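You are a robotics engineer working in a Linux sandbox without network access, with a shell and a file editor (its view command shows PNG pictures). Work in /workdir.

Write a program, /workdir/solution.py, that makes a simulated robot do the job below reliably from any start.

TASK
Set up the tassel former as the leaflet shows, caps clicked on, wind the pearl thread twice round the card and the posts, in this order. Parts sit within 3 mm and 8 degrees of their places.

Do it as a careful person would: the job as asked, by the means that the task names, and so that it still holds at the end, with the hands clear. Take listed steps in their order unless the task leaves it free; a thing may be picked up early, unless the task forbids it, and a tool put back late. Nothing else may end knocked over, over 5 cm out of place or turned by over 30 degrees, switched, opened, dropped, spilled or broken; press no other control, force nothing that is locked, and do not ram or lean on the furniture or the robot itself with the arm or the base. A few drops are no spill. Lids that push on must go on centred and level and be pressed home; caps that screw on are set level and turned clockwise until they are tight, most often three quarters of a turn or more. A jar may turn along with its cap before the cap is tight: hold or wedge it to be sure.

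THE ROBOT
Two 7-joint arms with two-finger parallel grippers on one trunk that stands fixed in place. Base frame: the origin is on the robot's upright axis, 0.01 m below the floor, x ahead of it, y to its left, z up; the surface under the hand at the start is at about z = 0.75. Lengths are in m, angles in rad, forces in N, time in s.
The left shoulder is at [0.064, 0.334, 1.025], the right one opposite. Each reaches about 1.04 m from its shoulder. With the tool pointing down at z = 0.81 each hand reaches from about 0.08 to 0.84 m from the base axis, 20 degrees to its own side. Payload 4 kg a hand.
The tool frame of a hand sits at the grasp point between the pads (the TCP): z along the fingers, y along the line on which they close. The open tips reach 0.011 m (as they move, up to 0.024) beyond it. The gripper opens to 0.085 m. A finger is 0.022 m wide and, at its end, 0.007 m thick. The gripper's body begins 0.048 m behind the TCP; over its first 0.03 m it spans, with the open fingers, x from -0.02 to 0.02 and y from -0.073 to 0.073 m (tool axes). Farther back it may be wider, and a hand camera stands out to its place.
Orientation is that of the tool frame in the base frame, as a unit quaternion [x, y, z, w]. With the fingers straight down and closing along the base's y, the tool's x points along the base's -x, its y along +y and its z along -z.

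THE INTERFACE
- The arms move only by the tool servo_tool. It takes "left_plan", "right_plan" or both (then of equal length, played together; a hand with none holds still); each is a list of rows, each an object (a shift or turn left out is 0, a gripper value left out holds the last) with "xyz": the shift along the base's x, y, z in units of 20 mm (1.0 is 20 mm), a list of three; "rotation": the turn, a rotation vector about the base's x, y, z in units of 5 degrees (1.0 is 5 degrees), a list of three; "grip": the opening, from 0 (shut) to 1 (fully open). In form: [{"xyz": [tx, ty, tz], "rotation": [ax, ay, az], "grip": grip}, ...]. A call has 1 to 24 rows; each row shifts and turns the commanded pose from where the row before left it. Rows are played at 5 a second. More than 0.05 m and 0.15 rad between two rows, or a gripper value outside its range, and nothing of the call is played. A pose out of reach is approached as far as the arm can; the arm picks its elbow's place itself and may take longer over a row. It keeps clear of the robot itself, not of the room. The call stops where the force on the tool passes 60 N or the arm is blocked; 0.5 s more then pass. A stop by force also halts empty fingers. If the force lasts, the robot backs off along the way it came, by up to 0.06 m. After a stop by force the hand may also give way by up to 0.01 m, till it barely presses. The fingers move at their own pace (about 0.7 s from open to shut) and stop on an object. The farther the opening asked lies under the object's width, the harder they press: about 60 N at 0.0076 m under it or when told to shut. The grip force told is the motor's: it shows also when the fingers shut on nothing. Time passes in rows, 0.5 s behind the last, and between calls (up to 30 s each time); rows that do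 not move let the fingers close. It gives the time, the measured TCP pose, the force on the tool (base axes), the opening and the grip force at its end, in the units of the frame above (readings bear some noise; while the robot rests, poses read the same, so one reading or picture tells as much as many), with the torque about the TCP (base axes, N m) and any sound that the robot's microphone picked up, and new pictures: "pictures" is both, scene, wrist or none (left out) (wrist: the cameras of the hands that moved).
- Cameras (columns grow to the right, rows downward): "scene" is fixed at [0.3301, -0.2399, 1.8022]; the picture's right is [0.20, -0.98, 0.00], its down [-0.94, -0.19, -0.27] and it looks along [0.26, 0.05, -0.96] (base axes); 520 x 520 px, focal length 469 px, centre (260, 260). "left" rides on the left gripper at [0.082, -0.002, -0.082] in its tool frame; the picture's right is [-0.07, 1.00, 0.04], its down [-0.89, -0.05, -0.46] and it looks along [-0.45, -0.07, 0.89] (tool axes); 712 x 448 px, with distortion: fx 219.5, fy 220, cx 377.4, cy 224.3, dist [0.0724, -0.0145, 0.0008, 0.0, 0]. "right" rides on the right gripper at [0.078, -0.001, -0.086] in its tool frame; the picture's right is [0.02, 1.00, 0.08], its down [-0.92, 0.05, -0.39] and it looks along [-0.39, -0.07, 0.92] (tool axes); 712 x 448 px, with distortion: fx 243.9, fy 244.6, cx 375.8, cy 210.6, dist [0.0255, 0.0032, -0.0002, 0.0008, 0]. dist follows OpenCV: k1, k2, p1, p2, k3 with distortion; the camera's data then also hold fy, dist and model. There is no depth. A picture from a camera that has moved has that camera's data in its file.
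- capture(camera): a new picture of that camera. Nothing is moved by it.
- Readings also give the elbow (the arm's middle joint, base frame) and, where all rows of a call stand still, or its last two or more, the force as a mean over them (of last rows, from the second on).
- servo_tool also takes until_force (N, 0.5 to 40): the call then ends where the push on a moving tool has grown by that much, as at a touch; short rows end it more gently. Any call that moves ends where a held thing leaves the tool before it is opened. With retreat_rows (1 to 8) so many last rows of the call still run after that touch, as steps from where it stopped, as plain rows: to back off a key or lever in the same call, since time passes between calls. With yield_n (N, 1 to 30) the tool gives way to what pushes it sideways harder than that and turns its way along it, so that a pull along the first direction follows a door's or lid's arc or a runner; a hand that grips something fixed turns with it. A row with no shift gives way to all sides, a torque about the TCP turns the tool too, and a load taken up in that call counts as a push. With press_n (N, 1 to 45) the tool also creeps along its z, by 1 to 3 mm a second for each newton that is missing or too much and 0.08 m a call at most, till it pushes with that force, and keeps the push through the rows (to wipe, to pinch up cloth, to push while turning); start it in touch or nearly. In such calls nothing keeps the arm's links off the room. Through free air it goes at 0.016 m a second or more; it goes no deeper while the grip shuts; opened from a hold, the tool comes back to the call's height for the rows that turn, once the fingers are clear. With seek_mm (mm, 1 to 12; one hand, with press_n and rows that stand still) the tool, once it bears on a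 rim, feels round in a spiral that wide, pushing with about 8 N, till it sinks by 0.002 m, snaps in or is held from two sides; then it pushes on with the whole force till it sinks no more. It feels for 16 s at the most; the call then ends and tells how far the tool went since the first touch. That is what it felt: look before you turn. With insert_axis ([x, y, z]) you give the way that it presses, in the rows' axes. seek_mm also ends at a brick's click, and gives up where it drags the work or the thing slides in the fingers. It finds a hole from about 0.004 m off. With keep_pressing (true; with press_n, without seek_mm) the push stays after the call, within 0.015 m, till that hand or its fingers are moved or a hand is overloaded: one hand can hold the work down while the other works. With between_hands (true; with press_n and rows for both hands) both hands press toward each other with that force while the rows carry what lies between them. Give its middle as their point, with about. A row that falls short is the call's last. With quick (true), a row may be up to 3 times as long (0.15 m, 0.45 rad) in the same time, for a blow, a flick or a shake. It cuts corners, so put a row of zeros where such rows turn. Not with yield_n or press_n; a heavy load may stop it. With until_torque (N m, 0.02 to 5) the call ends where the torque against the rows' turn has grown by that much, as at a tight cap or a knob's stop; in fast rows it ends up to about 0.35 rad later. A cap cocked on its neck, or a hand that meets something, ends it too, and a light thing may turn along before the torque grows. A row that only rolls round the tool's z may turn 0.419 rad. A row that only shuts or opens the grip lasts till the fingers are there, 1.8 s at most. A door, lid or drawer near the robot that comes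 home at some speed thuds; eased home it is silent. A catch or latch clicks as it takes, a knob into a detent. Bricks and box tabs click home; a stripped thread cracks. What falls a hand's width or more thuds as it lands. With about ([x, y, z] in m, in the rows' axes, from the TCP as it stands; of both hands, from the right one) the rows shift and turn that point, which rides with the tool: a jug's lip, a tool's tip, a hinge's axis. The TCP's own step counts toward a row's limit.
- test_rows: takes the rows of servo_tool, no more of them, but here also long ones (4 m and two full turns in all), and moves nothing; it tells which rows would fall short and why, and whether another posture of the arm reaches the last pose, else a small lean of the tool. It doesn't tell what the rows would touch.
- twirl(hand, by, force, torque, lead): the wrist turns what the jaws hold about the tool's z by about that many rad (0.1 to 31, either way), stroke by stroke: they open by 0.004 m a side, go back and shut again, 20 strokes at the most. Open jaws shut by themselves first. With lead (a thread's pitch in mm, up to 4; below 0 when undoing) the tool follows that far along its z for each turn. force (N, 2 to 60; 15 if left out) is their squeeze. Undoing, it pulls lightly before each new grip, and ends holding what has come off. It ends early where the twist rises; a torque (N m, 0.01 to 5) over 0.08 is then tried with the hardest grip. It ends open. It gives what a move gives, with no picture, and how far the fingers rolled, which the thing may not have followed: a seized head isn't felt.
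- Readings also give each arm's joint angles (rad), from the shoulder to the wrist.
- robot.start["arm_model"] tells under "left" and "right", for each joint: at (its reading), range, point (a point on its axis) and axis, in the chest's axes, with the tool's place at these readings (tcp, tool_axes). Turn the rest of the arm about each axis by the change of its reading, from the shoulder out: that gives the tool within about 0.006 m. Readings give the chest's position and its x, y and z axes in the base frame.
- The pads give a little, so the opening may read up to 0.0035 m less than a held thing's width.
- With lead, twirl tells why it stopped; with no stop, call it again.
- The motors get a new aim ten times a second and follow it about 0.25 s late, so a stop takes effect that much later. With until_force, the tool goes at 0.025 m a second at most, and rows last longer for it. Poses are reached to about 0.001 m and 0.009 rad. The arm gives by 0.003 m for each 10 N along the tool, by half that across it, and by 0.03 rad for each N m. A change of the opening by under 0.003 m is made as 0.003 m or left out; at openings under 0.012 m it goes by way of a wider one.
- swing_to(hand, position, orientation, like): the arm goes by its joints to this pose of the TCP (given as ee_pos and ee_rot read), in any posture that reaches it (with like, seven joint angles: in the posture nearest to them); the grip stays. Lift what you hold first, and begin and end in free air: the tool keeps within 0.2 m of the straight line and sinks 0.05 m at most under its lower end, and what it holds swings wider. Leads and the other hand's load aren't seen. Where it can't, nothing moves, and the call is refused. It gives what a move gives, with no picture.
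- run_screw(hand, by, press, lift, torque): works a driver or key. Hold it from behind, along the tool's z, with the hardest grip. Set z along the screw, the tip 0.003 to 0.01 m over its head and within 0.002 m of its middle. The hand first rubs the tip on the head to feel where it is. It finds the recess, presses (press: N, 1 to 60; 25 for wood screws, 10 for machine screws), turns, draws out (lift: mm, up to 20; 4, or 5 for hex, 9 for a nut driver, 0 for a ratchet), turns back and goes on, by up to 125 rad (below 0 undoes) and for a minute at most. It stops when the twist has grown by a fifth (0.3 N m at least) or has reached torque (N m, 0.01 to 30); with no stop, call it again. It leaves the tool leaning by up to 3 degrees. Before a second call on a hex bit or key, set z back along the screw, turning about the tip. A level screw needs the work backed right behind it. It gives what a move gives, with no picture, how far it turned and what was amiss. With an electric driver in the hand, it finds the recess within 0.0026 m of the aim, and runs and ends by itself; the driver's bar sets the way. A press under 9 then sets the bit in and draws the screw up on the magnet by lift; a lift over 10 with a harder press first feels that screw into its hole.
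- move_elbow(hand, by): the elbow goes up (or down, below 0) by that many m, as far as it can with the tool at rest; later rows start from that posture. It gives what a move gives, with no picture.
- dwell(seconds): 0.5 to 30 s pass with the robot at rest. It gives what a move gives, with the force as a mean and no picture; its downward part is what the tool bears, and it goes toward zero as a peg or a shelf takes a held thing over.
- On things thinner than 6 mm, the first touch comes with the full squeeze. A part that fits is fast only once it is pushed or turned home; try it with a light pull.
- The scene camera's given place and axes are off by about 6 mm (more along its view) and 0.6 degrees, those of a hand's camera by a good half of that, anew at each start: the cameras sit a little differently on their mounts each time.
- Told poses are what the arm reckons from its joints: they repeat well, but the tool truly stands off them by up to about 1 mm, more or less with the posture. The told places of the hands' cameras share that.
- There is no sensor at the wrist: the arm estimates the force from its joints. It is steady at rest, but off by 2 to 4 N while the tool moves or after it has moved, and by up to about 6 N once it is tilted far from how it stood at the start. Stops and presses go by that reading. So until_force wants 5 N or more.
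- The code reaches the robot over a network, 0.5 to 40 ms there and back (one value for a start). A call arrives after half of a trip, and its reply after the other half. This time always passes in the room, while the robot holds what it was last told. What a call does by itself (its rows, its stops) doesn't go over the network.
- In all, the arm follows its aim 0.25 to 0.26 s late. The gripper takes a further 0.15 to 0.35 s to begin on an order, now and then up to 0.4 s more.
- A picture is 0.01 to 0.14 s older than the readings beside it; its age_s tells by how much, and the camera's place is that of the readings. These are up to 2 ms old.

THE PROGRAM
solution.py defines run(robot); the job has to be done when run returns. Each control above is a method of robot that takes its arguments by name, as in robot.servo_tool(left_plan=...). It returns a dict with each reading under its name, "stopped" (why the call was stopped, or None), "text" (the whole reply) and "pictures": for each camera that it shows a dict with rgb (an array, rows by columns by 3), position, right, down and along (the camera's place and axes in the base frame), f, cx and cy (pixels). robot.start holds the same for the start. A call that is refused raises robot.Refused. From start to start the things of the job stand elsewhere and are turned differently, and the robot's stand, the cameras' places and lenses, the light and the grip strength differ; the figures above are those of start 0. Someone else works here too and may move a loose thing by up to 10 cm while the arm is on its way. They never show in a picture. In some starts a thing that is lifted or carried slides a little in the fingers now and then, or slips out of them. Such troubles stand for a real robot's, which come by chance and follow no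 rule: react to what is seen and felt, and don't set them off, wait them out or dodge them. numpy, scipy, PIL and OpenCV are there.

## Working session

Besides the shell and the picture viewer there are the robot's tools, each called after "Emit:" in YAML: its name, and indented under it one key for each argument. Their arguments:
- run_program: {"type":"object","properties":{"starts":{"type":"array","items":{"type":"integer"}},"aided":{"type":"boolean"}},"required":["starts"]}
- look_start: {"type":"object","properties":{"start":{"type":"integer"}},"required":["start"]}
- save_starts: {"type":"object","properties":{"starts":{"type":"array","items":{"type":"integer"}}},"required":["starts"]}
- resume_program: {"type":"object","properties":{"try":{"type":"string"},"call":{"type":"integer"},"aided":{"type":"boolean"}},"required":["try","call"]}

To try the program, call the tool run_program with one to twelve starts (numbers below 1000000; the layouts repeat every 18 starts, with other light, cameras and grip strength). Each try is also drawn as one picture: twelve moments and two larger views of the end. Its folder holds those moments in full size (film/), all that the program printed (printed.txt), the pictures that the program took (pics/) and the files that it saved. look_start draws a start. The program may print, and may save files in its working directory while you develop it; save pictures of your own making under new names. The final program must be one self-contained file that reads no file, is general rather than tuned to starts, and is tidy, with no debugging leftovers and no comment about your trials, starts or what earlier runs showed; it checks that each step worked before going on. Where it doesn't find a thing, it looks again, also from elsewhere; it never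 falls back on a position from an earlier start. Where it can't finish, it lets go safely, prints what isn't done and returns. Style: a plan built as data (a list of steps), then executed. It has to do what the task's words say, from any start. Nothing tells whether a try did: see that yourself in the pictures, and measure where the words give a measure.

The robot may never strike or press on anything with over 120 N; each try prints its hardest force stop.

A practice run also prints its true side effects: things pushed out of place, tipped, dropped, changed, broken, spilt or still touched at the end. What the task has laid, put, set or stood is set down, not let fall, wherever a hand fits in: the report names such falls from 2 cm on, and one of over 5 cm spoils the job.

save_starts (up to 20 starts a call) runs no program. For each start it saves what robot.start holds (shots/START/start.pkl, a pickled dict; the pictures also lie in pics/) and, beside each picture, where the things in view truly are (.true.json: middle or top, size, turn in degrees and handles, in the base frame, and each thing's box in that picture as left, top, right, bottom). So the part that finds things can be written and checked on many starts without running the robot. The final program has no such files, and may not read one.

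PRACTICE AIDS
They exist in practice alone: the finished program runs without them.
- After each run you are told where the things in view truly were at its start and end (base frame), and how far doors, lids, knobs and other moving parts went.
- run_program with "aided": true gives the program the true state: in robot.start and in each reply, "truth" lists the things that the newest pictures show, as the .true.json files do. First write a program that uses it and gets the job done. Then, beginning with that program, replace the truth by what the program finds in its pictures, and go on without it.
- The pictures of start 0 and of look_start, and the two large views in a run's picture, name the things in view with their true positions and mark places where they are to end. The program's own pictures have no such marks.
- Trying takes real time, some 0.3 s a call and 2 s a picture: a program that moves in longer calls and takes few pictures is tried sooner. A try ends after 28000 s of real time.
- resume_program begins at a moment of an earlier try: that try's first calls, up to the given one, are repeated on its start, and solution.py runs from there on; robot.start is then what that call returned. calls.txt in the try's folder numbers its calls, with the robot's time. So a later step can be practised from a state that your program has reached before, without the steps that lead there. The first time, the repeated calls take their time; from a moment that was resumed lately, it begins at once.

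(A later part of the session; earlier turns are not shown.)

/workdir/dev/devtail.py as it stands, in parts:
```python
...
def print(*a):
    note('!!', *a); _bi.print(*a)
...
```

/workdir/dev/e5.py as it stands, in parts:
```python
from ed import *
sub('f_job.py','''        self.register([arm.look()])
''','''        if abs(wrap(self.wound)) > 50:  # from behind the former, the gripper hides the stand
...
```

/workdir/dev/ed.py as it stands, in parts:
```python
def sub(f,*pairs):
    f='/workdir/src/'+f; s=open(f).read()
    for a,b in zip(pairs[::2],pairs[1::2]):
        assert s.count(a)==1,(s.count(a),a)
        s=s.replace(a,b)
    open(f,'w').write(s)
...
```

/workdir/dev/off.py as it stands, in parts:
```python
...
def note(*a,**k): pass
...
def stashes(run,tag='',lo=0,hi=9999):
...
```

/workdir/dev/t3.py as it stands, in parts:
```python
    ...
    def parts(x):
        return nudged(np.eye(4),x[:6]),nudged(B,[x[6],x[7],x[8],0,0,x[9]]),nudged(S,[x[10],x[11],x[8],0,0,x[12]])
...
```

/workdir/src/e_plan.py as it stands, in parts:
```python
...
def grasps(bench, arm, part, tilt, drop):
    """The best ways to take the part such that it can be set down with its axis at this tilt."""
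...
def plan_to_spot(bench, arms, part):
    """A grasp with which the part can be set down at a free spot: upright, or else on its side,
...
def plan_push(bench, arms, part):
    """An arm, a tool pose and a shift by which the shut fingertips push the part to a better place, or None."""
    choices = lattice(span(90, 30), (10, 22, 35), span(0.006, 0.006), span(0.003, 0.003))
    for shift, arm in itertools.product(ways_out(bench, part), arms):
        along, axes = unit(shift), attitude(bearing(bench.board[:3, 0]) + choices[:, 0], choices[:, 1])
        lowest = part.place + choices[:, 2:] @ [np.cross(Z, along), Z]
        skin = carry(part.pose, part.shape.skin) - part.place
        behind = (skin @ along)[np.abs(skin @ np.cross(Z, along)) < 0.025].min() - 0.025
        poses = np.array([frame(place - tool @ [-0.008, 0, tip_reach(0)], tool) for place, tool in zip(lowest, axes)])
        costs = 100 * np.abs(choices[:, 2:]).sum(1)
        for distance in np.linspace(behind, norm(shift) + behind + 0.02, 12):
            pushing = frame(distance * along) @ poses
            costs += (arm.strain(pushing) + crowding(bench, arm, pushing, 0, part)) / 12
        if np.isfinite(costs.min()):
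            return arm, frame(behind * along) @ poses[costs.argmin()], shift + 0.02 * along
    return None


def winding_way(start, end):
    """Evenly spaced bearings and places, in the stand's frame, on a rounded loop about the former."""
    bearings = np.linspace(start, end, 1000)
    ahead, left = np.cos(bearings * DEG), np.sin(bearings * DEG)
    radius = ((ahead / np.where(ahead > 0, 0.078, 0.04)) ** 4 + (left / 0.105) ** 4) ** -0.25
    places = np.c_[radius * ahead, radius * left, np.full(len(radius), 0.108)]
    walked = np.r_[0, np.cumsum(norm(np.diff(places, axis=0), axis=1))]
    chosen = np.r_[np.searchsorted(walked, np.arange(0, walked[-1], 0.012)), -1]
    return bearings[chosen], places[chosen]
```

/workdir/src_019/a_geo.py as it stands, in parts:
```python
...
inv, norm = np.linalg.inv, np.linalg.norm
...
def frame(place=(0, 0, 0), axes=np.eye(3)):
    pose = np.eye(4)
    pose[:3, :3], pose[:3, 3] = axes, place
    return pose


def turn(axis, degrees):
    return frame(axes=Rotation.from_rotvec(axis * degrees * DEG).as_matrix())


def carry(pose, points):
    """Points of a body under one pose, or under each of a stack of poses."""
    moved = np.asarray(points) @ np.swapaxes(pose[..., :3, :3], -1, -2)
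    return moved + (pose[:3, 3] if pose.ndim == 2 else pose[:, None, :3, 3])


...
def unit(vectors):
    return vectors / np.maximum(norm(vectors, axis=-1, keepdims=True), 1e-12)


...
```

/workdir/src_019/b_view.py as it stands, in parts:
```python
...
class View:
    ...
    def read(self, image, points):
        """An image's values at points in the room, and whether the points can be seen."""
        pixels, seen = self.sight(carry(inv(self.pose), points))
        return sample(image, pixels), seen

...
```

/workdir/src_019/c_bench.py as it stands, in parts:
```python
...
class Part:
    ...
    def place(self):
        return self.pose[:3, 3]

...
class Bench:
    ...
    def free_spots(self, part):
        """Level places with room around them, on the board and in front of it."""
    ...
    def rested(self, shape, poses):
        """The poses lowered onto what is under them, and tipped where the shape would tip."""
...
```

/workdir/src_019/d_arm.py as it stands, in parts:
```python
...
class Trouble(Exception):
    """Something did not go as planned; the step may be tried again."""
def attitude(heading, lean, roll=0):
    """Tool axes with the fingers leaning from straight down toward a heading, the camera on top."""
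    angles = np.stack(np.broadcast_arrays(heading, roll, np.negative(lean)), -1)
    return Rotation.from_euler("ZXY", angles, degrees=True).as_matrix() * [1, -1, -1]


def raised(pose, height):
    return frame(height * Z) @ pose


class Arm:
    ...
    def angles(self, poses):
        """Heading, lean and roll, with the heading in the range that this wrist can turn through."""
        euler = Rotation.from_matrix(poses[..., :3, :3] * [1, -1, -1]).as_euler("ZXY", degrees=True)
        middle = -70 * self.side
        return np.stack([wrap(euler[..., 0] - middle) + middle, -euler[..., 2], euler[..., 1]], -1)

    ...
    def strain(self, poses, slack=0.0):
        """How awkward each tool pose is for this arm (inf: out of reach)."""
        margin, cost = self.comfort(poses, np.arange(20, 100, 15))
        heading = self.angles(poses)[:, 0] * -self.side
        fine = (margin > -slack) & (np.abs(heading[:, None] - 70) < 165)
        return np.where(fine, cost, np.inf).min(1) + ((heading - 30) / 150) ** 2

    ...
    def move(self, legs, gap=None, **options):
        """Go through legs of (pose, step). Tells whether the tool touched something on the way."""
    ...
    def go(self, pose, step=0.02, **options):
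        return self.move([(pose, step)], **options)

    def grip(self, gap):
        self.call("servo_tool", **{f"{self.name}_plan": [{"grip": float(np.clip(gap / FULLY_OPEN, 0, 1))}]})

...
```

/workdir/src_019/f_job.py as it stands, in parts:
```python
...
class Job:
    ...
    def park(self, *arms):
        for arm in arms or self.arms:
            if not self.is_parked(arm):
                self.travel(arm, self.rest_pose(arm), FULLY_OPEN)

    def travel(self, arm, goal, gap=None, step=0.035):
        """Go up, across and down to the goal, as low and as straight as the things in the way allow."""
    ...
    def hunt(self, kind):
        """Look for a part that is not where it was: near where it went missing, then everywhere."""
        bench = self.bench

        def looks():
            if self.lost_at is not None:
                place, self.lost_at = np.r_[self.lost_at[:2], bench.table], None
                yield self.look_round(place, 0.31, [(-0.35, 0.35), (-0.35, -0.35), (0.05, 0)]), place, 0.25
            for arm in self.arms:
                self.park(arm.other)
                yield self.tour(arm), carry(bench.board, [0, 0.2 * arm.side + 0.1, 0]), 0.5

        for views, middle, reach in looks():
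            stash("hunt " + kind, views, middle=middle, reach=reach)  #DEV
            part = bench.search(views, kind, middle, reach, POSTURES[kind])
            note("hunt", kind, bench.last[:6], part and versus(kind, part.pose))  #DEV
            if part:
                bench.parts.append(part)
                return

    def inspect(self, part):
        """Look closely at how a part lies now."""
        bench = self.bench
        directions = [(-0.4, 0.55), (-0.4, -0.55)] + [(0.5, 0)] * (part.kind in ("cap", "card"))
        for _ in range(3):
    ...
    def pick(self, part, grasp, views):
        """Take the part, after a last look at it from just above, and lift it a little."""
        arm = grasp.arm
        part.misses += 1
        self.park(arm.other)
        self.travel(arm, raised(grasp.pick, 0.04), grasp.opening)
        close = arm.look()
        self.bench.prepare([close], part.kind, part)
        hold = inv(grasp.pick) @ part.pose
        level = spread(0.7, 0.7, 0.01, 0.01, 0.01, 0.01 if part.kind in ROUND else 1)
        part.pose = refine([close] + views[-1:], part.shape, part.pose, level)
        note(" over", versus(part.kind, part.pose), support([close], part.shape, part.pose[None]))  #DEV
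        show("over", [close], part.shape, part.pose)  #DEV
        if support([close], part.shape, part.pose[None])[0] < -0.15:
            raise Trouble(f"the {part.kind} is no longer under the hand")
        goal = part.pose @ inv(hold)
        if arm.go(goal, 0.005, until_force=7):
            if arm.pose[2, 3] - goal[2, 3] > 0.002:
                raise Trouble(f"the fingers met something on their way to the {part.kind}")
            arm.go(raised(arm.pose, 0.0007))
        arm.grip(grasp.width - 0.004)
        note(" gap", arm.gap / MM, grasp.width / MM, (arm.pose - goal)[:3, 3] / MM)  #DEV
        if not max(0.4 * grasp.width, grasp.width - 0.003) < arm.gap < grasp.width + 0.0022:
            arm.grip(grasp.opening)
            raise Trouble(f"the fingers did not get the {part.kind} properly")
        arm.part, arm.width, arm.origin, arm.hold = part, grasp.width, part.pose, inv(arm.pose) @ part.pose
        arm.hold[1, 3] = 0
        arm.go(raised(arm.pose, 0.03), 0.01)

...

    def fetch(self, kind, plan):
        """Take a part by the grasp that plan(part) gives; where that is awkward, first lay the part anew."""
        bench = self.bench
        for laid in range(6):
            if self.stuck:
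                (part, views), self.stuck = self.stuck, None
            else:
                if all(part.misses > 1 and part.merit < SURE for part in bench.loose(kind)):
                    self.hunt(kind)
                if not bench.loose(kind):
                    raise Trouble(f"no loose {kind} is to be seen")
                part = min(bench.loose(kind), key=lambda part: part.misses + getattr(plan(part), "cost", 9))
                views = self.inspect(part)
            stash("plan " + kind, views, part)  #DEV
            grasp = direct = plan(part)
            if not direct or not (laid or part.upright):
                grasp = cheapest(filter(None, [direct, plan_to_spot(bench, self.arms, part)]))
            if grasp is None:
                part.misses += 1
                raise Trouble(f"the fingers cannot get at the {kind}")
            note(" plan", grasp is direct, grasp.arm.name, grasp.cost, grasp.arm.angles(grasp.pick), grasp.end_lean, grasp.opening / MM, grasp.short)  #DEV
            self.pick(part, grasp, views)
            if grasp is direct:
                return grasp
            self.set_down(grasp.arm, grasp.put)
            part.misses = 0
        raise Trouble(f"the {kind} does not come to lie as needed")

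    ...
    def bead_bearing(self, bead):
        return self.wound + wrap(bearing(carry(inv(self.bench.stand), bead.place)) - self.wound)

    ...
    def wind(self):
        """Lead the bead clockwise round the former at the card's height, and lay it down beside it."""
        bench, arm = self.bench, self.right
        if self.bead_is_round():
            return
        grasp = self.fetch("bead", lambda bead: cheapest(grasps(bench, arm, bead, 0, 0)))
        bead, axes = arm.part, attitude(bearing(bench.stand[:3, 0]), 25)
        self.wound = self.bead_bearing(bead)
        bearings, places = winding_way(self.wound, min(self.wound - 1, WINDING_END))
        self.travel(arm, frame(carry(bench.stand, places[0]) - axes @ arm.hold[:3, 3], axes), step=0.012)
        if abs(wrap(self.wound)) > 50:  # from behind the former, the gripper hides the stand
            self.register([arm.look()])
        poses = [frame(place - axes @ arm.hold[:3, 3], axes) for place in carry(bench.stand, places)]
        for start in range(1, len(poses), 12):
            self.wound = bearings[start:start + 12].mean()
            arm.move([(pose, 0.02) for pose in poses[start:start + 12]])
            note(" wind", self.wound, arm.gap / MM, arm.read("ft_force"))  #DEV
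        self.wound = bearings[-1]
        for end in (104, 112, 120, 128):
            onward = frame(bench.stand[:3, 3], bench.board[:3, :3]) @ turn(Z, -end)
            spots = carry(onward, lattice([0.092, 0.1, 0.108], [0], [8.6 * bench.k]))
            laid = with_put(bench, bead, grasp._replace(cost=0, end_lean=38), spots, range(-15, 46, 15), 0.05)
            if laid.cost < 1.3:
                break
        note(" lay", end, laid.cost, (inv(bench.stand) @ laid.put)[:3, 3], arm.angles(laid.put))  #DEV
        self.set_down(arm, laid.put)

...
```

```bash
cd /workdir; cat src/c_bench.py; cat dev/t65.py; cat dev/mkdrop.py; cat dev/build.py; ls dev
```

```text
# ---------------------------------------------------------------- what is on the table

def spread(x, y, z, about_x, about_y, about_z):
    return np.array([x * MM, y * MM, z * MM, about_x * DEG, about_y * DEG, about_z * DEG])


# The ways in which each kind of part can lie, each with the turn after which it looks the same.
POSTURES = {
    "post": [(np.eye(4), 180), (turn(Y, 90), 360), (turn(X, 90), 360)],
    "collar": [(np.eye(4), 180), (turn(Y, 90), 180), (turn(X, 90), 180)],
    "card": [(np.eye(4), 180), (turn(Y, 90), 180)],
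    "cap": [(np.eye(4), 1), (turn(Y, 90), 360), (turn(Y, 125), 360), (turn(Y, 155), 360), (turn(Y, 180), 1)],
    "bead": [(turn(Y, 90), 180)],
}
FOUND, SURE = 0.3, 0.55
# How far right of the board's middle the things that are not of this job begin, in mm.
OTHER_THINGS = 430


class Part:
    def __init__(self, kind, shape, pose, merit=0):
        self.kind, self.shape, self.pose, self.merit = kind, shape, pose, merit
        self.seat, self.misses = None, 0

    @property
    def place(self):
        return self.pose[:3, 3]

    @property
    def upright(self):
        return self.pose[2, 2] > 0.9

    @property
    def boxes(self):
        return self.shape.placed(self.pose)


class Bench:
    """The board, the stand and the parts, as far as they have been seen."""

    def __init__(self, board, stand, scale):
        self.board, self.stand, self.parts, self.leaflet = board, stand, [], []
        self.resize(scale)

    def resize(self, scale):
        self.scale, self.k, self.shapes = scale, scale * MM, make_shapes(scale)

    @classmethod
    def discover(cls, view):
        """A first idea of the board and the stand from one picture, or None."""
        view.expect("felt")
        middle = view.ground(view.camera.centre, WORK_HEIGHT)
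        merit, board, scale = find_rectangle(view, middle, 0.35, (0.116, 0.236), span(30, 1.5),
                                             np.arange(0.87, 1.1, 0.02), 0.004)
        if merit < 0.65:
            return None
        view.expect("green")
        merit, stand, _ = find_rectangle(view, board[:3, 3] + 0.012 * Z, 0.12, (0.05, 0.07), span(88, 2),
                                         [scale], 0.002)
        return cls(board, frame(-0.012 * Z) @ stand, scale) if merit > 0.55 else None

    def calibrate(self, views, finger_views, known):
        """Learn the camera's mounting error and colours, and where its arm finds the board and the stand."""
        camera, pad = views[0].camera, pad_shape()
        doubt = [0.002] * 3 + [1e-5] * 5 if known else [0.01, 0.01, 0.015, 0.03, 0.01, 0.01, 0.03, 0.04]
        doubt = np.r_[spread(4, 4, 4, 0.4, 0.4, 0.4), doubt]

        def state(x):
            return (nudged(camera.mount, x[:6]), nudged(self.board, [*x[6:9], 0, 0, x[9]]),
                    nudged(self.stand, [*x[6:8] + x[10:12], x[8], 0, 0, x[12]]))

        def layout(x):
            mount, board, stand = state(x)
            size = np.diag([1 + x[13]] * 3 + [1])
            things = [(view, self.shapes[name], pose @ size) for view in views
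                      for name, pose in ((edges, board), ("stand", stand))]
            things += [(view, pad, view.tool @ np.diag([1, side, 1, 1]) @ frame([0, view.gap / 2, tip_reach(view.gap)]))
                       for view in with_fingers for side in (-1, 1)]
            return [(view, shape, inv(view.told @ mount) @ pose) for view, shape, pose in things]

        for edges, with_fingers, reaches in (("felt", [], (20, 14, 10, 7)), ("board", [], (5, 4, 3, 2)),
                                             ("board", finger_views, (12, 8, 5, 3, 2, 1.5))):
            for view in views:
                view.expect(None)
            x = settle(layout, doubt, reaches)
            camera.mount, self.board, self.stand = state(x)
            self.resize(self.scale * (1 + x[13]))

        def tone_at(points):
            tones = [view.read(view.tone, carry(self.board, points * self.k)) for view in views]
            return np.median(np.concatenate([tone[seen] for tone, seen in tones]), 0)

        camera.white = tone_at(np.r_[lattice([-150, -180], span(250, 25), [-10]),
                                     lattice(span(100, 25), [-290, -265, 265], [-10])])
        camera.felt = (tone_at(lattice(span(100, 20), [-100, 110, 140, 170, 200], [0])) - camera.white)[1:]

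    @property
    def table(self):
        return self.board[2, 3] - 10 * self.k

    def on_board(self, middle, half):
        return self.board @ frame(np.array(middle) * self.k), np.array(half) * self.k

    def holders(self):
        return self.shapes["board"].placed(self.board)[1:]

    def find_leaflet(self, views):
        """Note where the leaflet leans, so that the hands keep off it. Tells whether it was seen."""
        shape = leaflet_shape()
        for view in views:
            view.expect(shape.colour)
        poses = np.array([self.board @ frame([x, y, -10 * self.k]) @ turn(Z, yaw) @ turn(Y, -55)
                          for x, y, yaw in lattice(np.arange(0.11, 0.26, 0.007), span(0.12, 0.01), span(8, 4))])
        doubt = spread(5, 5, 0.5, 0.2, 0.2, 2)
        pose = climb(views, shape, poses, doubt)
        self.leaflet = shape.placed(refine(views, shape, pose, doubt))[:1]
        return support(views, shape, pose[None])[0] > FOUND / 2

    def loose(self, kind):
        return [part for part in self.parts if part.kind == kind and part.seat is None]

    def solids(self, but=None):
        """Everything that stands on the table or on the board, as boxes."""
        parts = [box for part in self.parts if part is not but for box in part.boxes]
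        return parts + self.holders() + self.shapes["stand"].placed(self.stand) + self.leaflet

    def obstacles(self, but=None):
        """The solids, the room under the mounted caps, and the table right of the work, where other things lie."""
        eaves = [(pose @ frame(-0.04 * Z), half + [0.002, 0.002, 0.04]) for part in self.parts
                 if part.kind == "cap" and part.seat is not None and part is not but for pose, half in part.boxes]
        return self.solids(but) + eaves + [self.on_board((0, -OTHER_THINGS - 270, 70), (400, 270, 90))]

    def ground(self, wider=0):
        """The table and the board as boxes, the board wider by some mm."""
        return [self.on_board((0, 0, -30), (900, 1200, 20)), self.on_board((0, 0, -5), (120 + wider, 240 + wider, 5))]

    def put_stand(self, pose):
        """Take the stand, with what is mounted on it, to be at this pose."""
        for part in self.parts:
            if part.seat is not None:
                part.pose = pose @ inv(self.stand) @ part.pose
        self.stand = pose

    def free_spots(self, part):
        """Level places with room around them, on the board and in front of it."""
        spots = carry(self.board, np.r_[lattice([-175, -215], span(200, 40), [-10]),
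                                        lattice(span(60, 30), [140, 170], [0])] * self.k)
        spots = spots[spots[:, 1] < 0.08]
        if part.kind == "bead":
            middle = self.stand[:3, 3]
            spots = spots[np.argsort(-unit(spots - middle) @ (part.place - middle))[:8]]
        room = clearance(np.array([frame(spot) for spot in spots]), [(np.eye(4), 0.02 * Z)], self.obstacles(part))
        return spots[room >= min(0.07, room.max())]

    def floor(self, points, wider=0):
        """The height of the table, the board, a holder or the stand under each point."""
        height = np.full(points.shape[:-1], self.table)
        for pose, half in self.ground(wider)[1:] + self.holders() + self.shapes["stand"].placed(self.stand):
            over = (np.abs((points - pose[:3, 3]) @ pose[:3, :2]) < half[:2]).all(-1)
            height[over] = pose[2, 3] + half[2]
        return height

    def rested(self, shape, poses):
        """The poses lowered onto what is under them, and tipped where the shape would tip."""
        spots = carry(poses, shape.skin)
        arms = spots - poses[:, None, :3, 3]
        slopes = np.r_[[[0, 0]], [[s * np.cos(t), s * np.sin(t)] for s in (0.1, 0.2, 0.3, 0.42)
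                                  for t in np.arange(12) * np.pi / 6]]
        needed = (self.floor(spots) - arms[..., 2])[..., None] - arms[..., :2] @ slopes.T
        heights = needed.max(1)
        best = (heights + 0.002 * norm(slopes, axis=1)).argmin(1)
        out = poses.copy()
        tips = Rotation.from_rotvec(np.c_[slopes[best, 1], -slopes[best, 0], 0 * best]).as_matrix()
        out[:, :3, :3], out[:, 2, 3] = tips @ poses[:, :3, :3], heights[np.arange(len(best)), best]
        return out

    def prepare(self, views, kind, but=None):
        """Make the pictures ready for a search for this kind of part."""
        colour = self.shapes[kind].colour
        alike = [box for part in self.parts if part is not but and part.shape.colour == colour for box in part.boxes]
        if colour == "wood":
            alike += self.holders() + self.shapes["stand"].placed(self.stand)[1:]
            alike += [self.on_board((side * 116, 0, -5), (3.7, 240, 5)) for side in (-1, 1)]
            alike += [self.on_board((0, side * 236, -5), (120, 3.7, 5)) for side in (-1, 1)]
        for view in views:
            view.expect(colour, self.solids(but), alike, self.ground()[1:])

    def spots(self, views, shape, posture, middle, reach):
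        """Places near middle where the pictures agree on the colour at the height of such a part."""
        cell = 0.003
        ticks = span(reach, cell)
        plane = lattice(ticks, ticks, [0]) + middle * [1, 1, 0]
        plane[:, 2] = np.minimum(self.floor(plane), self.board[2, 3] + 15 * self.k)
        size = np.ptp(carry(posture, shape.skin), axis=0)
        layers = []
        for level in (0.45, 0.8) if size[2] > 0.06 else (0.75,):
            readings = [view.read(view.match, plane + level * size[2] * Z) for view in views]
            count = sum(seen for _, seen in readings)
            layers.append((sum(match * seen for match, seen in readings) - 0.2) / (count + 0.5))
        plan = np.clip(np.min(layers, 0) + 0.3, 0, 1).reshape(len(ticks), -1) ** 2
        wide = ndimage.grey_opening(ndimage.grey_closing(plan, 4), int((min(size[:2]) + 0.03) / cell))
        plan = np.maximum(plan - ndimage.grey_dilation(wide, 7), 0)
        blobs = ndimage.gaussian_filter(plan, max(size[:2].mean() / 3, 0.006) / cell)
        peaks = np.flatnonzero((blobs == ndimage.maximum_filter(blobs, 9)) & (blobs > 0.008))
        return plane[peaks[np.argsort(-blobs.ravel()[peaks])]]

    def guesses(self, shape, place, posture, reach, step):
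        """Poses in which the shape could rest near this place, and how far off each may be."""
        lie, period = posture
        size, ticks = np.ptp(carry(lie, shape.skin), axis=0), span(reach, step)
        poses = np.array([frame(place + shift) @ turn(Z, yaw) @ lie for shift in lattice(ticks, ticks, [0])
                          for yaw in np.arange(0, period, 30 if size[:2].max() < 0.03 else 12)])
        if size[2] > 0.06:
            poses[:, 2, 3] = min(self.floor(place[None])[0], self.board[2, 3]) - shape.skin[:, 2].min()
            return poses, spread(2, 2, 0.7, 1.5, 1.5, 8)
        uneven = np.ptp(self.floor(carry(poses, shape.skin))) > 0
        tipping = (0.2 if uneven else 0.06) / size.max()
        return self.rested(shape, poses), spread(2, 2, 1, tipping, tipping, 6)

    def fit(self, views, shape, place, postures):
        """How well the pictures bear out the shape near this place, and its best pose."""
        def afloat(pose):
            return min(abs(carry(pose, shape.skin)[:, 2].min() - self.floor(pose[None, :3, 3])[0]), 0.005)

        results = []
        for posture in postures:
            poses, doubt = self.guesses(shape, place, posture, 0.007, 0.0035)
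            pose = refine(views, shape, climb(views, shape, poses, doubt), doubt / 2)
            if posture[1] > 1:
                turned = nudged(pose, np.arange(0, posture[1], 15)[:, None] * spread(0, 0, 0, 0, 0, 1))
                pose = refine(views, shape, climb(views, shape, turned, doubt / 3), doubt / 2)
            if shape is self.shapes["post"] and pose[2, 2] < 0.9:
                either_way = np.array([pose, pose @ turn(X, 180)])
                pose = either_way[support(views, self.shapes["pin"], either_way).argmax()]
            results.append((support(views, shape, pose[None])[0], pose))
        self.last = [round(r[0], 2) for r in results]  #DEV
        return max(results, key=lambda result: result[0] - 30 * afloat(result[1]) * (shape.colour == "red"))

    def search(self, views, kind, middle, reach, postures):
        """The part of this kind near middle that is not known yet and shows best, or None."""
        self.prepare(views, kind)
        shape, rough = self.shapes[kind], []

        def is_new(place):
            return (carry(inv(self.board), place)[1] > -OTHER_THINGS * self.k
                    and all(norm(place - part.place) > 0.012 for part in self.parts if part.kind == kind))

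        for posture in postures:
            for spot in list(filter(is_new, self.spots(views, shape, posture[0], middle, reach)))[:14]:
                poses = self.guesses(shape, spot, posture, 0.012 if kind == "collar" else 0.004, 0.004)[0]
                merit = support(views, shape, poses)
                rough.append((merit.max(), poses[merit.argmax(), :3, 3], posture))
        rough = sorted((guess for guess in rough if is_new(guess[1])), key=first, reverse=True)
        results = [self.fit(views, shape, place, [posture]) for merit, place, posture in rough[:3]
                   if merit > rough[0][0] - 0.2]
        merit, pose = max((result for result in results if is_new(result[1][:3, 3])), key=first, default=(0, None))
        self.last = [round(r[0], 2) for r in results] + [round(r[0], 2) for r in rough]  #DEV
        return Part(kind, shape, pose, merit) if merit > FOUND else None

    def gap_is_open(self, views):
        """Whether the stand's green shows between the posts, where the card's lower end belongs."""
        gap = carry(self.stand, lattice([0], span(8, 2), np.arange(53, 60)) * self.k)
        self.last = [np.mean(view.read(view.likeness("green"), gap)[0] > 0) for view in views]  #DEV
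        return np.mean([view.read(view.likeness("green"), gap)[0] > 0 for view in views]) > 0.04

    def strands(self, views):
        """How many strands of the thread are seen to pass in front of both posts, above the collars."""
        heights, counts = np.arange(41, 112, 0.5), {-1: [], 1: []}
        for view, side, y in itertools.product(views, counts, (21, 24, 27, 30, 33)):
            line = carry(self.stand, lattice([-15], side * y + span(1.5, 0.75), heights) * self.k)
            blue = view.read(view.rgb, line)[0][:, 2].reshape(-1, len(heights)).mean(0)
            ridges = ndimage.white_tophat(np.log(blue), 40)
            peaks = signal.find_peaks(ridges, height=max(0.3, 0.45 * ridges.max()), prominence=0.08)[0]
            counts[side].append(len(peaks))
        self.last = counts  #DEV
        return min(sorted(seen)[-2] for seen in counts.values())
# Monte Carlo: chains of plans, with pushes, for parts fallen behind / beside the stand
from off import *
kind=sys.argv[1]; N=int(sys.argv[2]); zone=sys.argv[3]; rng=np.random.default_rng(2); tot=[0,0,0]
for run in sys.argv[4:]:
  for s,job,V,part in list(stashes(run,'plan '+kind))[-1:]:
    b=job.bench; res=[]; bad=[]; t0=time.time()
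    plan=(lambda: cheapest(grasps(b,job.right,part,0,0))) if kind=='bead' else (lambda: plan_to_seat(b,job.arms,part,1))
    for _ in range(3000):
        if len(res)>=N: break
        loc=np.r_[rng.uniform(125,185),rng.uniform(-230,150),0] if zone=='trench' else np.r_[rng.uniform(-80,115),rng.uniform(-230,110),0]
        be=rng.uniform(0,360); tilt=rng.choice(dict(cap=[0,90,90,160,180],collar=[90,0,0]).get(kind,[90]))
        part.pose=b.rested(part.shape,(frame(carry(b.board,loc*b.k))@turn(Z,be)@turn(Y,tilt)@turn(Z,90*(rng.random()<.3)))[None])[0]; part.misses=0
        if clearance(part.pose[None],part.shape.boxes,[x for q in b.parts if q is not part for x in q.boxes]+b.leaflet)[0]<0: continue
        first_=np.r_[loc[:2],be,angle(part.pose[:3,2],Z)].astype(int).tolist(); chain=[]
        for laid in range(6):
            g=direct=plan()
            if not direct or not (laid or part.upright): g=cheapest(filter(None,[direct,plan_to_spot(b,job.arms,part)]))
            if g is None:
                p=plan_push(b,job.arms,part)
                if not p: chain.append('X'); break
                sh=p[2]-.02*unit(p[2]); chain.append('P%.0f@%.0f'%(norm(sh)*100,bearing(sh)))
                part.pose=b.rested(part.shape,(frame(sh)@part.pose)[None])[0]; continue
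            chain.append('%s%.0f'%(g.arm.name[0],g.cost))
            if g is direct: break
            part.pose=b.rested(part.shape,(g.put@inv(g.pick)@part.pose)[None])[0] if kind!='post' else g.put@inv(g.pick)@part.pose
            if kind=='bead': part.pose=b.rested(part.shape,(frame(part.place)@turn(Z,70)@turn(Y,90))[None])[0]
        else: chain.append('X')
        res.append('-'.join(chain)); tot[2 if 'X' in chain else 1 if 'P' in res[-1] else 0]+=1
        if 'X' in chain: bad.append((first_,res[-1]))
    print(run,b.stand[:2,3],'%.0fs'%(time.time()-t0),' '.join(r for r in res if 'X' not in r),'\n  BAD',bad,flush=True)
print(kind,zone,'plain/push/fail',tot)
import pickle,sys
T=eval(sys.argv[1])
key=lambda s:tuple(round(float(x),4) for x in pickle.load(open(f'/workdir/shots/{s}/start.pkl','rb'))['pictures']['scene']['position'])
open('drop.py','w').write('''
_DROPS = %r
_call = Arm.call
def _call2(arm, control, **kw):
    if 'drop' not in _S: _S['drop'] = _DROPS.get(tuple(round(float(x), 4) for x in arm.robot.start['pictures']['scene']['position'])); _S['way'] = 0
    d, rows = _S['drop'], kw.get(arm.name + '_plan')
    if d and rows and arm.part and arm.part.kind == d[0] and 'until_force' not in kw and sum(p.kind == d[0] and p.seat is not None for p in _S['job'].bench.parts) == d[1]:
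        for i, row in enumerate(rows):
            _S['way'] += norm(row.get('xyz', [0])) * 0.02
            if _S['way'] > d[2]:
                _S['drop'] = None; _call(arm, control, **{arm.name + '_plan': rows[:i + 1]})
                if len(d) > 3: arm.go(nudged(arm.pose, np.r_[0, 0, 0, d[3]] * DEG))
                print('TEST: fingers opened on purpose at', arm.pose[:3, 3].round(3)); arm.grip(arm.width + 0.014)
                return _call(arm, control, **{arm.name + '_plan': [{'grip': max(arm.width - 0.004, 0) / FULLY_OPEN}]})
    return _call(arm, control, **kw)
Arm.call = _call2
''' % {key(s):v for s,v in T.items()})
import sys,glob
s=''.join(open(f).read() for f in sorted(glob.glob('/workdir/src/[a-z]_*.py')))
if 'final' in sys.argv: s=''.join(l for l in s.splitlines(True) if '#DEV' not in l)
else:
    s+=open('/workdir/dev/devtail.py').read()
    for f in sys.argv[1:]: s+=open(f).read()
compile(s,'solution','exec'); open('/workdir/solution.py','w').write(s)
build.py
devtail.py
drop.py
e1.py
e2.py
e3.py
e4.py
e5.py
ed.py
flip.py
ims.py
kin.py
lib0.py
lib1.py
mkdrop.py
mock.py
mont.py
multi.py
off.py
rec.py
reg.py
regd.py
regs.py
short.py
slips.py
sum.py
t1.py
t10.py
t11.py
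t12.py
t13.py
t14.py
t15.py
t16.py
t17.py
t18.py
t19.py
t2.py
t20.py
t21.py
t22.py
t23.py
t24.py
t25.py
t26.py
t27.py
t28.py
t29.py
t3.py
t30.py
t31.py
t32.py
t33.py
t34.py
t35.py
t36.py
t37.py
t38.py
t39.py
t4.py
t40.py
t41.py
t42.py
t43.py
t44.py
t5.py
t6.py
t60.py
t61.py
t62.py
t63.py
t64.py
t65.py
t66.py
t7.py
t8.py
t9.py
tags.py
tr.py
truth.py
unused.py
w.py
wv.py
z.py
zoom.py
```

```bash
cd /workdir/dev; cat ed.py off.py devtail.py; sed -i "s/if 'X' in chain: bad.append((first_,res\[-1\]))/if 'X' in chain: bad.append((first_,res[-1],(carry(inv(b.board),part.place)\/b.k).astype(int).tolist()))/" t65.py; python3 build.py; time python3 t65.py post 8 trench 021_134 021_138 021_140
```

```text
def sub(f,*pairs):
    f='/workdir/src/'+f; s=open(f).read()
    for a,b in zip(pairs[::2],pairs[1::2]):
        assert s.count(a)==1,(s.count(a),a)
        s=s.replace(a,b)
    open(f,'w').write(s)
def between(f,a,b,new):
    f='/workdir/src/'+f; s=open(f).read(); assert s.count(a)==1,(s.count(a),a); i=s.index(a); j=s.index(b,i+1) if b else len(s)
    open(f,'w').write(s[:i]+new+s[j:])
# offline helpers
import sys,pickle,glob,time
SRC=sorted(glob.glob('/workdir/src/[a-z]_*.py'))
exec(compile(''.join(open(f).read() for f in SRC),'all','exec'))
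np.set_printoptions(precision=2,suppress=True,linewidth=200)
def load(run):
    L=pickle.load(open(f'/workdir/runs/{run}/log.pkl','rb')); return L
def mkview(d,cams):
    c=cams.get(d['cam']) or cams.setdefault(d['cam'],Camera(d))
    if d['cam']=='scene': v=View(c,d)
    else:
        T=frame(d['p'],d['R']); v=View(c,d,[(T@p,h) for p,h in gripper_boxes(d['gap'],carry(inv(T),d['position']))],T,d['gap'])
    v.d=d; return v
def true(d,name): return [t for t in d['truth'] if name in t['name'] and 'centre' in t]
def tpose(t,foot=False):
    p=np.array(t['centre'],float)
    if foot: p[2]=t['foot_top_z'][0]
    return frame(p)@turn(Z,wrap(t['yaw']-90,180))
def draw(v,items,centre=None,hw=None,N=320,mask=False,gamma=0.7):
    im=(255*(np.clip(v.rgb-BLACK,0,255)/255.)**gamma).astype(np.uint8)
    if mask: im[cv2.resize(v.depth,im.shape[1::-1],interpolation=0)<8,2]=160
    if centre is None: k=1;o=np.zeros(2)
    else:
        c=carry(inv(v.pose),centre); r=hw*v.camera.focal[0]/max(c[2],0.02); k=N/2/r; o=v.camera.project(c)[0]-r
        im=cv2.warpAffine(im,np.array([[k,0,-o[0]*k],[0,k,-o[1]*k]]),(N,N),flags=cv2.INTER_CUBIC)
    im=np.ascontiguousarray(im)
    for sh,T in items:
        px,n,l=outline(v,sh,(inv(v.pose)@T)[None])
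        for (a,b),w in zip((px[0]-o)*k,l[0]):
            if w>0: cv2.line(im,tuple(((a*.8+b*.2)*16).astype(int)),tuple(((a*.2+b*.8)*16).astype(int)),(0,255,255),1,cv2.LINE_AA,4)
    return im
def sheet(ims,c,out='/workdir/v/a.png'):
    ims=list(ims)+[ims[0]*0]*(-len(ims)%c)
    cv2.imwrite(out,np.vstack([np.hstack(ims[i:i+c]) for i in range(0,len(ims),c)])[...,::-1])
def label(im,s): cv2.putText(im,s,(2,12),0,0.42,(255,255,0)); return im
RUNS=['008_start%d'%i for i in (0,1,4,5,6,7,8,68)]
def setup(run):
    """cameras calibrated from the true places"""
    L=load(run);cams={}
    V=[mkview(d,cams) for d in L if d['tag']=='calib']; d=V[4].d
    tb=true(d,'board')[0]; s=tb['size'][0]/0.48; S=tpose(true(d,'stand')[0],True); B=tpose(tb); B[2,3]=S[2,3]
    sh=make_shapes(s); PAD=pad_shape()
    F=[mkview(x,cams) for x in [d for d in L if d['tag']=='calib'][:1]+[d for d in L if d['tag']=='fingers'][2:]]
    for v in V: v.expect(None)
    for FF,re in (([],(8,6,4,3,2)),(F,(6,4,3,2,1.5))):
        parts=lambda x:(nudged(cams['right'].mount,x[:6]),nudged(B,[x[6],x[7],x[8],0,0,x[9]]),nudged(S,[x[10],x[11],x[8],0,0,x[12]]))
        def layout(x):
            m,b,st=parts(x); k=np.diag([1+x[13]]*3+[1])
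            return [(v,sh[n],inv(v.told@m)@T@k) for v in V for n,T in (('board',b),('stand',st))]+[(v,PAD,inv(v.told@m)@v.tool@np.diag([1,k,1,1])@frame([0,v.gap/2,tip_reach(v.gap)])) for v in FF for k in (1,-1)]
        x=settle(layout,[.004]*3+[.007]*3+[.01,.01,.01,.03,.01,.01,.03,.02],re)
        cams['right'].mount,B,S=parts(x)
    info=(cams['right'].mount[:3,3]*1000,(S-tpose(true(d,'stand')[0],True))[:3,3]*1000,round(x[13]*100,2))
    return L,cams,s,sh,B,S,info
def bench_of(run):
    L=load(run);cams={}
    sv=mkview([d for d in L if d['tag']=='survey'][1],cams)
    b=Bench.discover(sv)
    V=[sv]+[mkview(d,cams) for d in L if d['tag']=='calib']
    F=[mkview(x,cams) for x in [d for d in L if d['tag']=='calib'][:1]+[d for d in L if d['tag']=='fingers'][2:]]
    b.calibrate(V,F,False); b.lf=b.find_leaflet(V[:6])
    return L,cams,b,V
def err(part,tr):
    key=dict(post='grooved',card='lamin').get(part.kind,part.kind)
    ts=[t for t in tr if key in t['name'] and 'centre' in t]
    if not ts: return 'no truth'
    t=min(ts,key=lambda t:norm(part.place-t['centre']))
    return f"{(part.place+(part.kind=="post")*.0043*part.pose[:3,2]-t["centre"])*1000} yaw {wrap(bearing(part.pose[:3,1])-t['yaw'],180):.1f} tilt {angle(part.pose[:3,2],Z):.0f}/{t['tilt']}"
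import os
def rdir(run): return '/workdir/runs/%s_start%s'%tuple(run.split('_'))
_NAMES = dict(post='grooved post', collar='post collar', card='laminate former card', cap='red post cap', bead='teal end bead', reel='reel holder', stand='winding stand', board='maroon winding board')
def pic(run,R,n,c): return sorted(glob.glob('%s/pics/*_%s.png'%(rdir(run),c)),key=lambda f:int(f.split('/')[-1].split('_')[0]))[sum(c in x[2]['pictures'] for x in R[:n])]
def reply(run,R,n):
    r=dict(R[n][2]); r['pictures']={c:dict(p,rgb=cv2.imread(pic(run,R,n,c))[...,::-1].copy()) for c,p in r['pictures'].items()}; return r
class Fake:
    class Refused(Exception): pass
    class End(BaseException): pass
    def __init__(s,run,stop=9999):
        s.run,s.n,s.stop=run,0,stop; s.R=pickle.load(open(rdir(run)+'/rec.pkl','rb')); s.start=reply(run,s.R,0)
    def __getattr__(s,name):
        def f(**kw):
            s.n+=1
            if s.n>s.stop or s.R[s.n][0]!=name: raise s.End((s.n,name))
            return reply(s.run,s.R,s.n)
        return f
def note(*a,**k): pass
show=stash=versus=note
def stashes(run,tag='',lo=0,hi=9999):
    fk=Fake(run); job=Job(fk)
    for s in pickle.load(open(rdir(run)+'/stash.pkl','rb')):
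        if tag not in s['tag'] or not lo<=s['n']<=hi: continue
        b=job.bench=Bench(s['bench']['board'],s['bench']['stand'],s['bench']['scale']); vars(b).update(s['bench']); vars(job).update(s['job'])
        for d in s['parts']:
            p=Part(d['kind'],b.shapes[d['kind']],d['pose']); vars(p).update(d); b.parts.append(p)
        for n in range(s['n']+1): job.right.reading.update({k:v for k,v in fk.R[n][2].items() if k!='pictures'})
        for a in job.arms:
            d=s['arms'][a.name]; vars(a.camera).update(d['cam']); a.hold,a.width=d['hold'],d['width']; a.part=None if d['part'] is None else b.parts[d['part']]
        V=[]
        for d in s['views']:
            v=View(getattr(job,d['name']).camera,reply(run,fk.R,d['n'])['pictures'][d['name']],d['robot_boxes'],d['tool'],d['gap']); v.told=d['told']; v.n=d['n']; V.append(v)
        yield s,job,V,None if s['part'] is None else b.parts[s['part']]
def vs(s,kind,pose):
    n,ts=s['truth'][_NAMES[kind]]; p=pose[:3,3]+(kind=='post')*0.0043*pose[:3,2]; t=min(ts,key=lambda t:norm(p-t['centre'])); c=np.array(t['centre'])
    if kind in('stand','reel'): c[2]=t['foot_top_z'][0]
    return np.r_[(p-c)*1000,wrap(bearing(pose[:3,1])-t['yaw'],180)*(kind not in('cap','bead','reel')),angle(pose[:3,2],Z),t['tilt']]

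def angle(a, b):
    return np.arccos(np.clip(unit(a) @ unit(b), -1, 1)) / DEG

def angle(a, b):
    return np.arccos(np.clip(unit(a) @ unit(b), -1, 1)) / DEG


# ---- development only ----
import pickle as _pk, time as _time, traceback as _tb, builtins as _bi
_S = dict(n=0, truth={}, clock=0, f=None, rec=[], ims=[], t0=_time.time())
_NAMES = dict(post='grooved post', collar='post collar', card='laminate former card', cap='red post cap', bead='teal end bead', reel='reel holder', stand='winding stand', board='maroon winding board')
def _fmt(a):
    if isinstance(a, (float, np.floating)): return '%.2f' % a if abs(a) < 2 else '%.1f' % a
    if isinstance(a, (list, tuple, np.ndarray)): return '[' + ' '.join(map(_fmt, a)) + ']'
    return str(a)
def note(*a):
    if _S['f'] is None: _S['f'] = open('log.txt', 'w')
    _S['f'].write('#%d ' % _S['n'] + ' '.join(map(_fmt, a)) + '\n'); _S['f'].flush()
def print(*a):
    note('!!', *a); _bi.print(*a)
def versus(kind, pose):
    ts = _S['truth'].get(_NAMES[kind])
    if not ts: return '-'
    n, ts = ts
    p = pose[:3, 3] + (kind == 'post') * 0.0043 * pose[:3, 2]
    t = min(ts, key=lambda t: norm(p - t['centre'])); c = np.array(t['centre'])
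    if kind in ('stand', 'reel'): c[2] = t['foot_top_z'][0]
    return '<%.1f %.1f %.1f y%.0f t%.0f/%d%s>' % (*(p - c) * 1000, wrap(bearing(pose[:3, 1]) - t['yaw'], 180) * (kind not in ('cap', 'bead', 'reel')), angle(pose[:3, 2], Z), t['tilt'], '' if n == _S['n'] else ' old')
def show(tag, views, shape, pose, N=200, lift=0):
    for v in views:
        im = (255 * (np.clip(v.rgb - BLACK, 0, 255) / 255.) ** 0.7).astype(np.uint8)
        c = carry(inv(v.pose), pose[:3, 3] + lift * Z); r = max(0.03, 1.25 * np.abs(shape.skin).max()) * v.camera.focal[0] / max(c[2], 0.02); k = N / 2 / r; o = v.camera.project(c)[0] - r
        im = cv2.warpAffine(im, np.array([[k, 0, -o[0] * k], [0, k, -o[1] * k]]), (N, N), flags=cv2.INTER_CUBIC)
        px, n, l = outline(v, shape, (inv(v.pose) @ pose)[None])
        for (a, b), w in zip((px[0] - o) * k, l[0]):
            if w > 0 and not lift: cv2.line(im, tuple(((a * .75 + b * .25) * 16).astype(int)), tuple(((a * .25 + b * .75) * 16).astype(int)), (0, 255, 255), 1, cv2.LINE_AA, 4)
        cv2.putText(im, '%d %s' % (_S['n'], tag), (2, 12), 0, 0.42, (255, 255, 0)); _S['ims'].append((_S['n'], tag, im))
class _Rec:
    def __init__(s, robot):
        s.r = robot; s.Refused = robot.Refused; s.start = s.keep('start', {}, robot.start)
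    def keep(s, name, kw, r):
        r = dict(r); d = {}
        for t in r.get('truth') or []:
            if 'centre' in t and 'tilt' in t: d.setdefault(t['name'], []).append(t)
        if r.get('pictures'): _S['truth'].update({k: (_S['n'], v) for k, v in d.items()})
        q = dict(r); q['pictures'] = {c: {k: v for k, v in p.items() if k != 'rgb'} for c, p in (r.get('pictures') or {}).items()}
        _S['rec'].append((name, kw, q)); r.pop('truth', None); _S['clock'] = r.get('clock', _S['clock'])
        if r.get('heard') or (r.get('stopped') and 'until_force' not in kw): note('   heard/stop', r.get('heard'), str(r.get('stopped'))[:60])
        return r
    def __getattr__(s, name):
        def f(**kw):
            _S['n'] += 1
            return s.keep(name, kw, getattr(s.r, name)(**kw))
        return f
_run, _init, _look = run, Job.__init__, Arm.look
def _init2(job, robot):
    _init(job, robot); _S['job'] = job; _S['stash'] = []
def _look2(arm):
    v = _look(arm); v.n, v.name = _S['n'], arm.name; return v
Job.__init__, Arm.look = _init2, _look2
def stash(tag, views=(), part=None, **more):
    job = _S['job']; b = job.bench
    if b is None: return
    ix = lambda p: b.parts.index(p) if p in b.parts else None
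    _S['stash'].append(copy.deepcopy(dict(n=_S['n'], tag=tag, more=more, part=ix(part), truth=_S['truth'],
        bench={k: v for k, v in vars(b).items() if k not in ('shapes', 'parts')}, parts=[{k: v for k, v in vars(p).items() if k != 'shape'} for p in b.parts],
        job={k: v for k, v in vars(job).items() if k not in ('arms', 'left', 'right', 'bench')},
        views=[dict(n=v.n, name=v.name, told=v.told, robot_boxes=v.robot_boxes, tool=v.tool, gap=v.gap) for v in views],
        arms={a.name: dict(part=ix(a.part), hold=a.hold, width=a.width, cam={k: getattr(a.camera, k) for k in ('mount', 'white', 'felt')}) for a in job.arms})))
def run(robot):
    try: _run(_Rec(robot))
    except Exception: print(_tb.format_exc()[-700:])
    finally:
        note('END clock', _S['clock'], 'cpu', _time.process_time(), 'wall', _time.time() - _S['t0'])
        _pk.dump(_S['rec'], open('rec.pkl', 'wb')); _pk.dump(_S['ims'], open('ims.pkl', 'wb')); _pk.dump(_S['stash'], open('stash.pkl', 'wb'))
021_134 [ 0.63 -0.16] 11s r6-l5 P14@-88-P13@-178-r4 P12@-88-P13@-178-r6-r4 r5-l3 r5-l3 r3 r5-l3 r5 
  BAD []
021_138 [ 0.72 -0.19] 20s r6-l3 P4@-81-P3@-81-P30@-96-P18@174-r5 r6-r3 P12@-96-P17@174-r5-r3 P30@-96-P8@-171-r4 r6-l3 
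  BAD [([138, -205, 60, 89], 'P14@-111-P13@174-P3@159-P3@-21-P3@159-P3@-21-X', [-29, -337, -1]), ([144, -161, 265, 89], 'P16@-96-P3@174-P3@-6-P3@174-P3@-6-P3@174-X', [113, -328, -1])]
021_140 [ 0.67 -0.2 ] 11s P26@84-r4 P22@-96-r6-l5 P29@84-P15@174-l5 r5-l3 P29@84-l6-l3 r6-r3 r4 
  BAD [([125, 114, 85, 91], 'P21@84-P12@174-P3@84-P3@-96-P3@84-P3@-96-X', [0, 336, 0])]
post trench plain/push/fail [12, 9, 3]
real	0m45.197s
user	0m45.094s
sys	0m0.204s
```

```bash
cd /workdir/dev; cat > t67.py <<'E'
from off import *
for run,loc,be in (('021_138',[-29,-337,0],60),('021_138',[113,-328,0],265),('021_140',[0,336,0],85)):
  for s,job,V,part in list(stashes(run,'plan post'))[-1:]:
    b=job.bench
    for spin in (0,90):
      part.pose=b.rested(part.shape,(frame(carry(b.board,np.array(loc)*b.k))@turn(Z,be)@turn(Y,90)@turn(Z,spin))[None])[0]; part.misses=0
      print(run,part.place,spin,[(a.name,t,len(grasps(b,a,part,t,.002))) for a in job.arms for t in (0,90,-90)],len(b.free_spots(part)), plan_to_spot(b,job.arms,part) is not None)
      for a in job.arms:
        print('   ',a.name,[(h,[l for l in range(-25,76,10) if np.isfinite(a.strain(frame(part.place+.01*Z,attitude(h,l))[None])[0])]) for h in (be,be-180)])
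E
python3 t67.py
```

```text
021_138 [ 0.65 -0.49  0.74] 0 [('right', 0, 16), ('right', 90, 0), ('right', -90, 24), ('left', 0, 0), ('left', 90, 0), ('left', -90, 0)] 29 True
    right [(60, [-25, -15, -5, 5, 15, 25, 35, 45, 55, 65]), (-120, [])]
    left [(60, []), (-120, [])]
021_138 [ 0.65 -0.49  0.74] 90 [('right', 0, 16), ('right', 90, 0), ('right', -90, 24), ('left', 0, 0), ('left', 90, 0), ('left', -90, 0)] 29 True
    right [(60, [-25, -15, -5, 5, 15, 25, 35, 45, 55, 65]), (-120, [])]
    left [(60, []), (-120, [])]
021_138 [ 0.79 -0.5   0.74] 0 [('right', 0, 0), ('right', 90, 0), ('right', -90, 0), ('left', 0, 0), ('left', 90, 0), ('left', -90, 0)] 29 False
    right [(265, []), (85, [])]
    left [(265, []), (85, [])]
021_138 [ 0.79 -0.5   0.74] 90 [('right', 0, 0), ('right', 90, 0), ('right', -90, 0), ('left', 0, 0), ('left', 90, 0), ('left', -90, 0)] 29 False
    right [(265, []), (85, [])]
    left [(265, []), (85, [])]
021_140 [0.68 0.1  0.75] 0 [('right', 0, 0), ('right', 90, 0), ('right', -90, 24), ('left', 0, 24), ('left', 90, 24), ('left', -90, 24)] 14 True
    right [(85, [15, 25, 35, 45, 55, 65]), (-95, [])]
    left [(85, [-25, -15, -5, 5, 15, 25]), (-95, [-25, -15, -5, 5, 15, 25, 35, 45, 55, 65])]
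021_140 [0.68 0.1  0.75] 90 [('right', 0, 0), ('right', 90, 0), ('right', -90, 24), ('left', 0, 24), ('left', 90, 24), ('left', -90, 24)] 14 True
    right [(85, [15, 25, 35, 45, 55, 65]), (-95, [])]
    left [(85, [-25, -15, -5, 5, 15, 25]), (-95, [-25, -15, -5, 5, 15, 25, 35, 45, 55, 65])]
```

```bash
cd /workdir/dev; cat > e6.py <<'E'
from ed import *
sub('f_job.py',
'''    def fetch(self, kind, plan):
        """Take a part by the grasp that plan(part) gives; where that is awkward, first lay the part anew."""
        bench = self.bench
''','''    def push(self, part):
        """Push a part that the fingers cannot get round to a better place."""
        arm, start, shift = plan_push(self.bench, self.arms, part)
        note(" push", arm.name, start[:3, 3], arm.angles(start), shift)  #DEV
        self.park(arm.other)
        arm.grip(0)
        self.travel(arm, raised(start, 0.035))
        if arm.go(start, 0.005, until_force=7):
            raise Trouble(f"the fingers met something beside the {part.kind}")
        arm.go(frame(shift) @ start, 0.01, until_force=10)
        note(" pushed", (arm.pose - start)[:3, 3], arm.read("ft_force"))  #DEV
        part.pose = frame(unit(shift) * max(norm((arm.pose - start)[:3, 3]) - 0.02, 0)) @ part.pose
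        arm.move([(frame(-0.005 * unit(shift)) @ arm.pose, 0.01), (raised(arm.pose, 0.035), 0.01)])

    def fetch(self, kind, plan):
        """Take a part by the grasp that plan(part) gives; where that is awkward, first lay the part anew."""
        bench = self.bench
''',
'''                part.misses += 1
                raise Trouble(f"the fingers cannot get at the {kind}")
''','''                part.misses += 1
                self.push(part)
                continue
''',
'''            bench.parts.append(part)
            if moved < 0.025:
                break
        return views
''','''            bench.parts.append(part)
            if moved < 0.025:
                break
        if part.kind == "bead":
            self.wound = self.bead_bearing(part)
        return views
''',
'''        self.wound = self.bead_bearing(bead)
        bearings''','''        bearings''')
sub('e_plan.py',
'''by which the shut fingertips push the part to a better place, or None."""''','''by which the shut fingertips push the part to a better place."""''',
'''shift + 0.02 * along
    return None
''','''shift + 0.02 * along
    raise Trouble(f"the fingers cannot get at the {part.kind}")
''')
E
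python3 e6.py; sed -i 's/                p=plan_push(b,job.arms,part)/                try: p=plan_push(b,job.arms,part)\n                except Trouble: p=None/' t65.py; grep -n "arm.move(\[(frame(-0.005" ../src/f_job.py; ls ../shots | tr '\n' ' '; for k in post cap collar bead; do python3 t65.py $k 8 near 021_134 021_138 021_140; done
```

```text
343:        arm.move([(frame(-0.005 * unit(shift)) @ arm.pose, 0.01), (raised(arm.pose, 0.035), 0.01)])
0 1 10 11 12 13 14 15 16 17 18 19 2 20 21 22 23 24 25 26 27 28 29 3 30 31 32 33 34 35 4 5 50 6 68 7 8 9 021_134 [ 0.63 -0.16] 9s r7-l5 l8 l5-r4 l5-l6 r8-r3 l6 r5-r3 r6-r4 
  BAD []
021_138 [ 0.72 -0.19] 13s P8@-21-r5-r3 r6-r3 r8-l6 r4 r7 r6 r6-r3 r6 
  BAD []
021_140 [ 0.67 -0.2 ] 8s r4 r4 r5 r4 r6-l5 r5-l5 r7-l5 r5-r3 
  BAD []
post near plain/push/fail [23, 1, 0]
021_134 [ 0.63 -0.16] 15s r7-r1 r2 r10-r4-r1 l4-r1 r7-r4-r1 r8-r4-r1 P11@107-l4-r1 r8-r4-r1 
  BAD []
021_138 [ 0.72 -0.19] 25s r5 r1 r9-r4-r1 r5-r1 l6-r1 r1 
  BAD [([15, -19, 181, 0], 'X', [15, -19, 23]), ([66, -34, 222, 24], 'X', [66, -34, 16])]
021_140 [ 0.67 -0.2 ] 14s r1 r7-r4-r1 r2 l7-r4-r1 r9-r4-r1 r5-r1 l8-r4-r1 r1 
  BAD []
cap near plain/push/fail [21, 1, 2]
021_134 [ 0.63 -0.16] 5s r3-r1 r10-r4-l2 r3-r1 r3 r4 r8-l3-r1 l5 r7-r3-r1 
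  BAD []
021_138 [ 0.72 -0.19] 7s l5-r1 r2 P12@84-r8-r4-r1 l5 r5-l4 l5-l2 r9-r4-r1 r5-l2 
  BAD []
021_140 [ 0.67 -0.2 ] 4s l4 P8@129-r4-r1 r1 r8-r3-r1 r3 l4 l3 l3 
  BAD []
collar near plain/push/fail [22, 2, 0]
021_134 [ 0.63 -0.16] 39s r1 r4 r1 r4 r1 
  BAD [([-26, -6, 202, 89], 'X', [-26, -6, 22]), ([4, -2, 152, 89], 'X', [4, -2, 22]), ([-12, -56, 320, 89], 'X', [-12, -56, 22])]
021_138 [ 0.72 -0.19] 29s r3 r2 r3 r1 r1 r1 
  BAD [([20, -28, 310, 89], 'X', [20, -28, 22]), ([35, 30, 146, 89], 'X', [35, 30, 22])]
021_140 [ 0.67 -0.2 ] 7s r1 r4 r2 r1 r1 r1 r3 r1 
  BAD []
bead near plain/push/fail [19, 0, 5]
```

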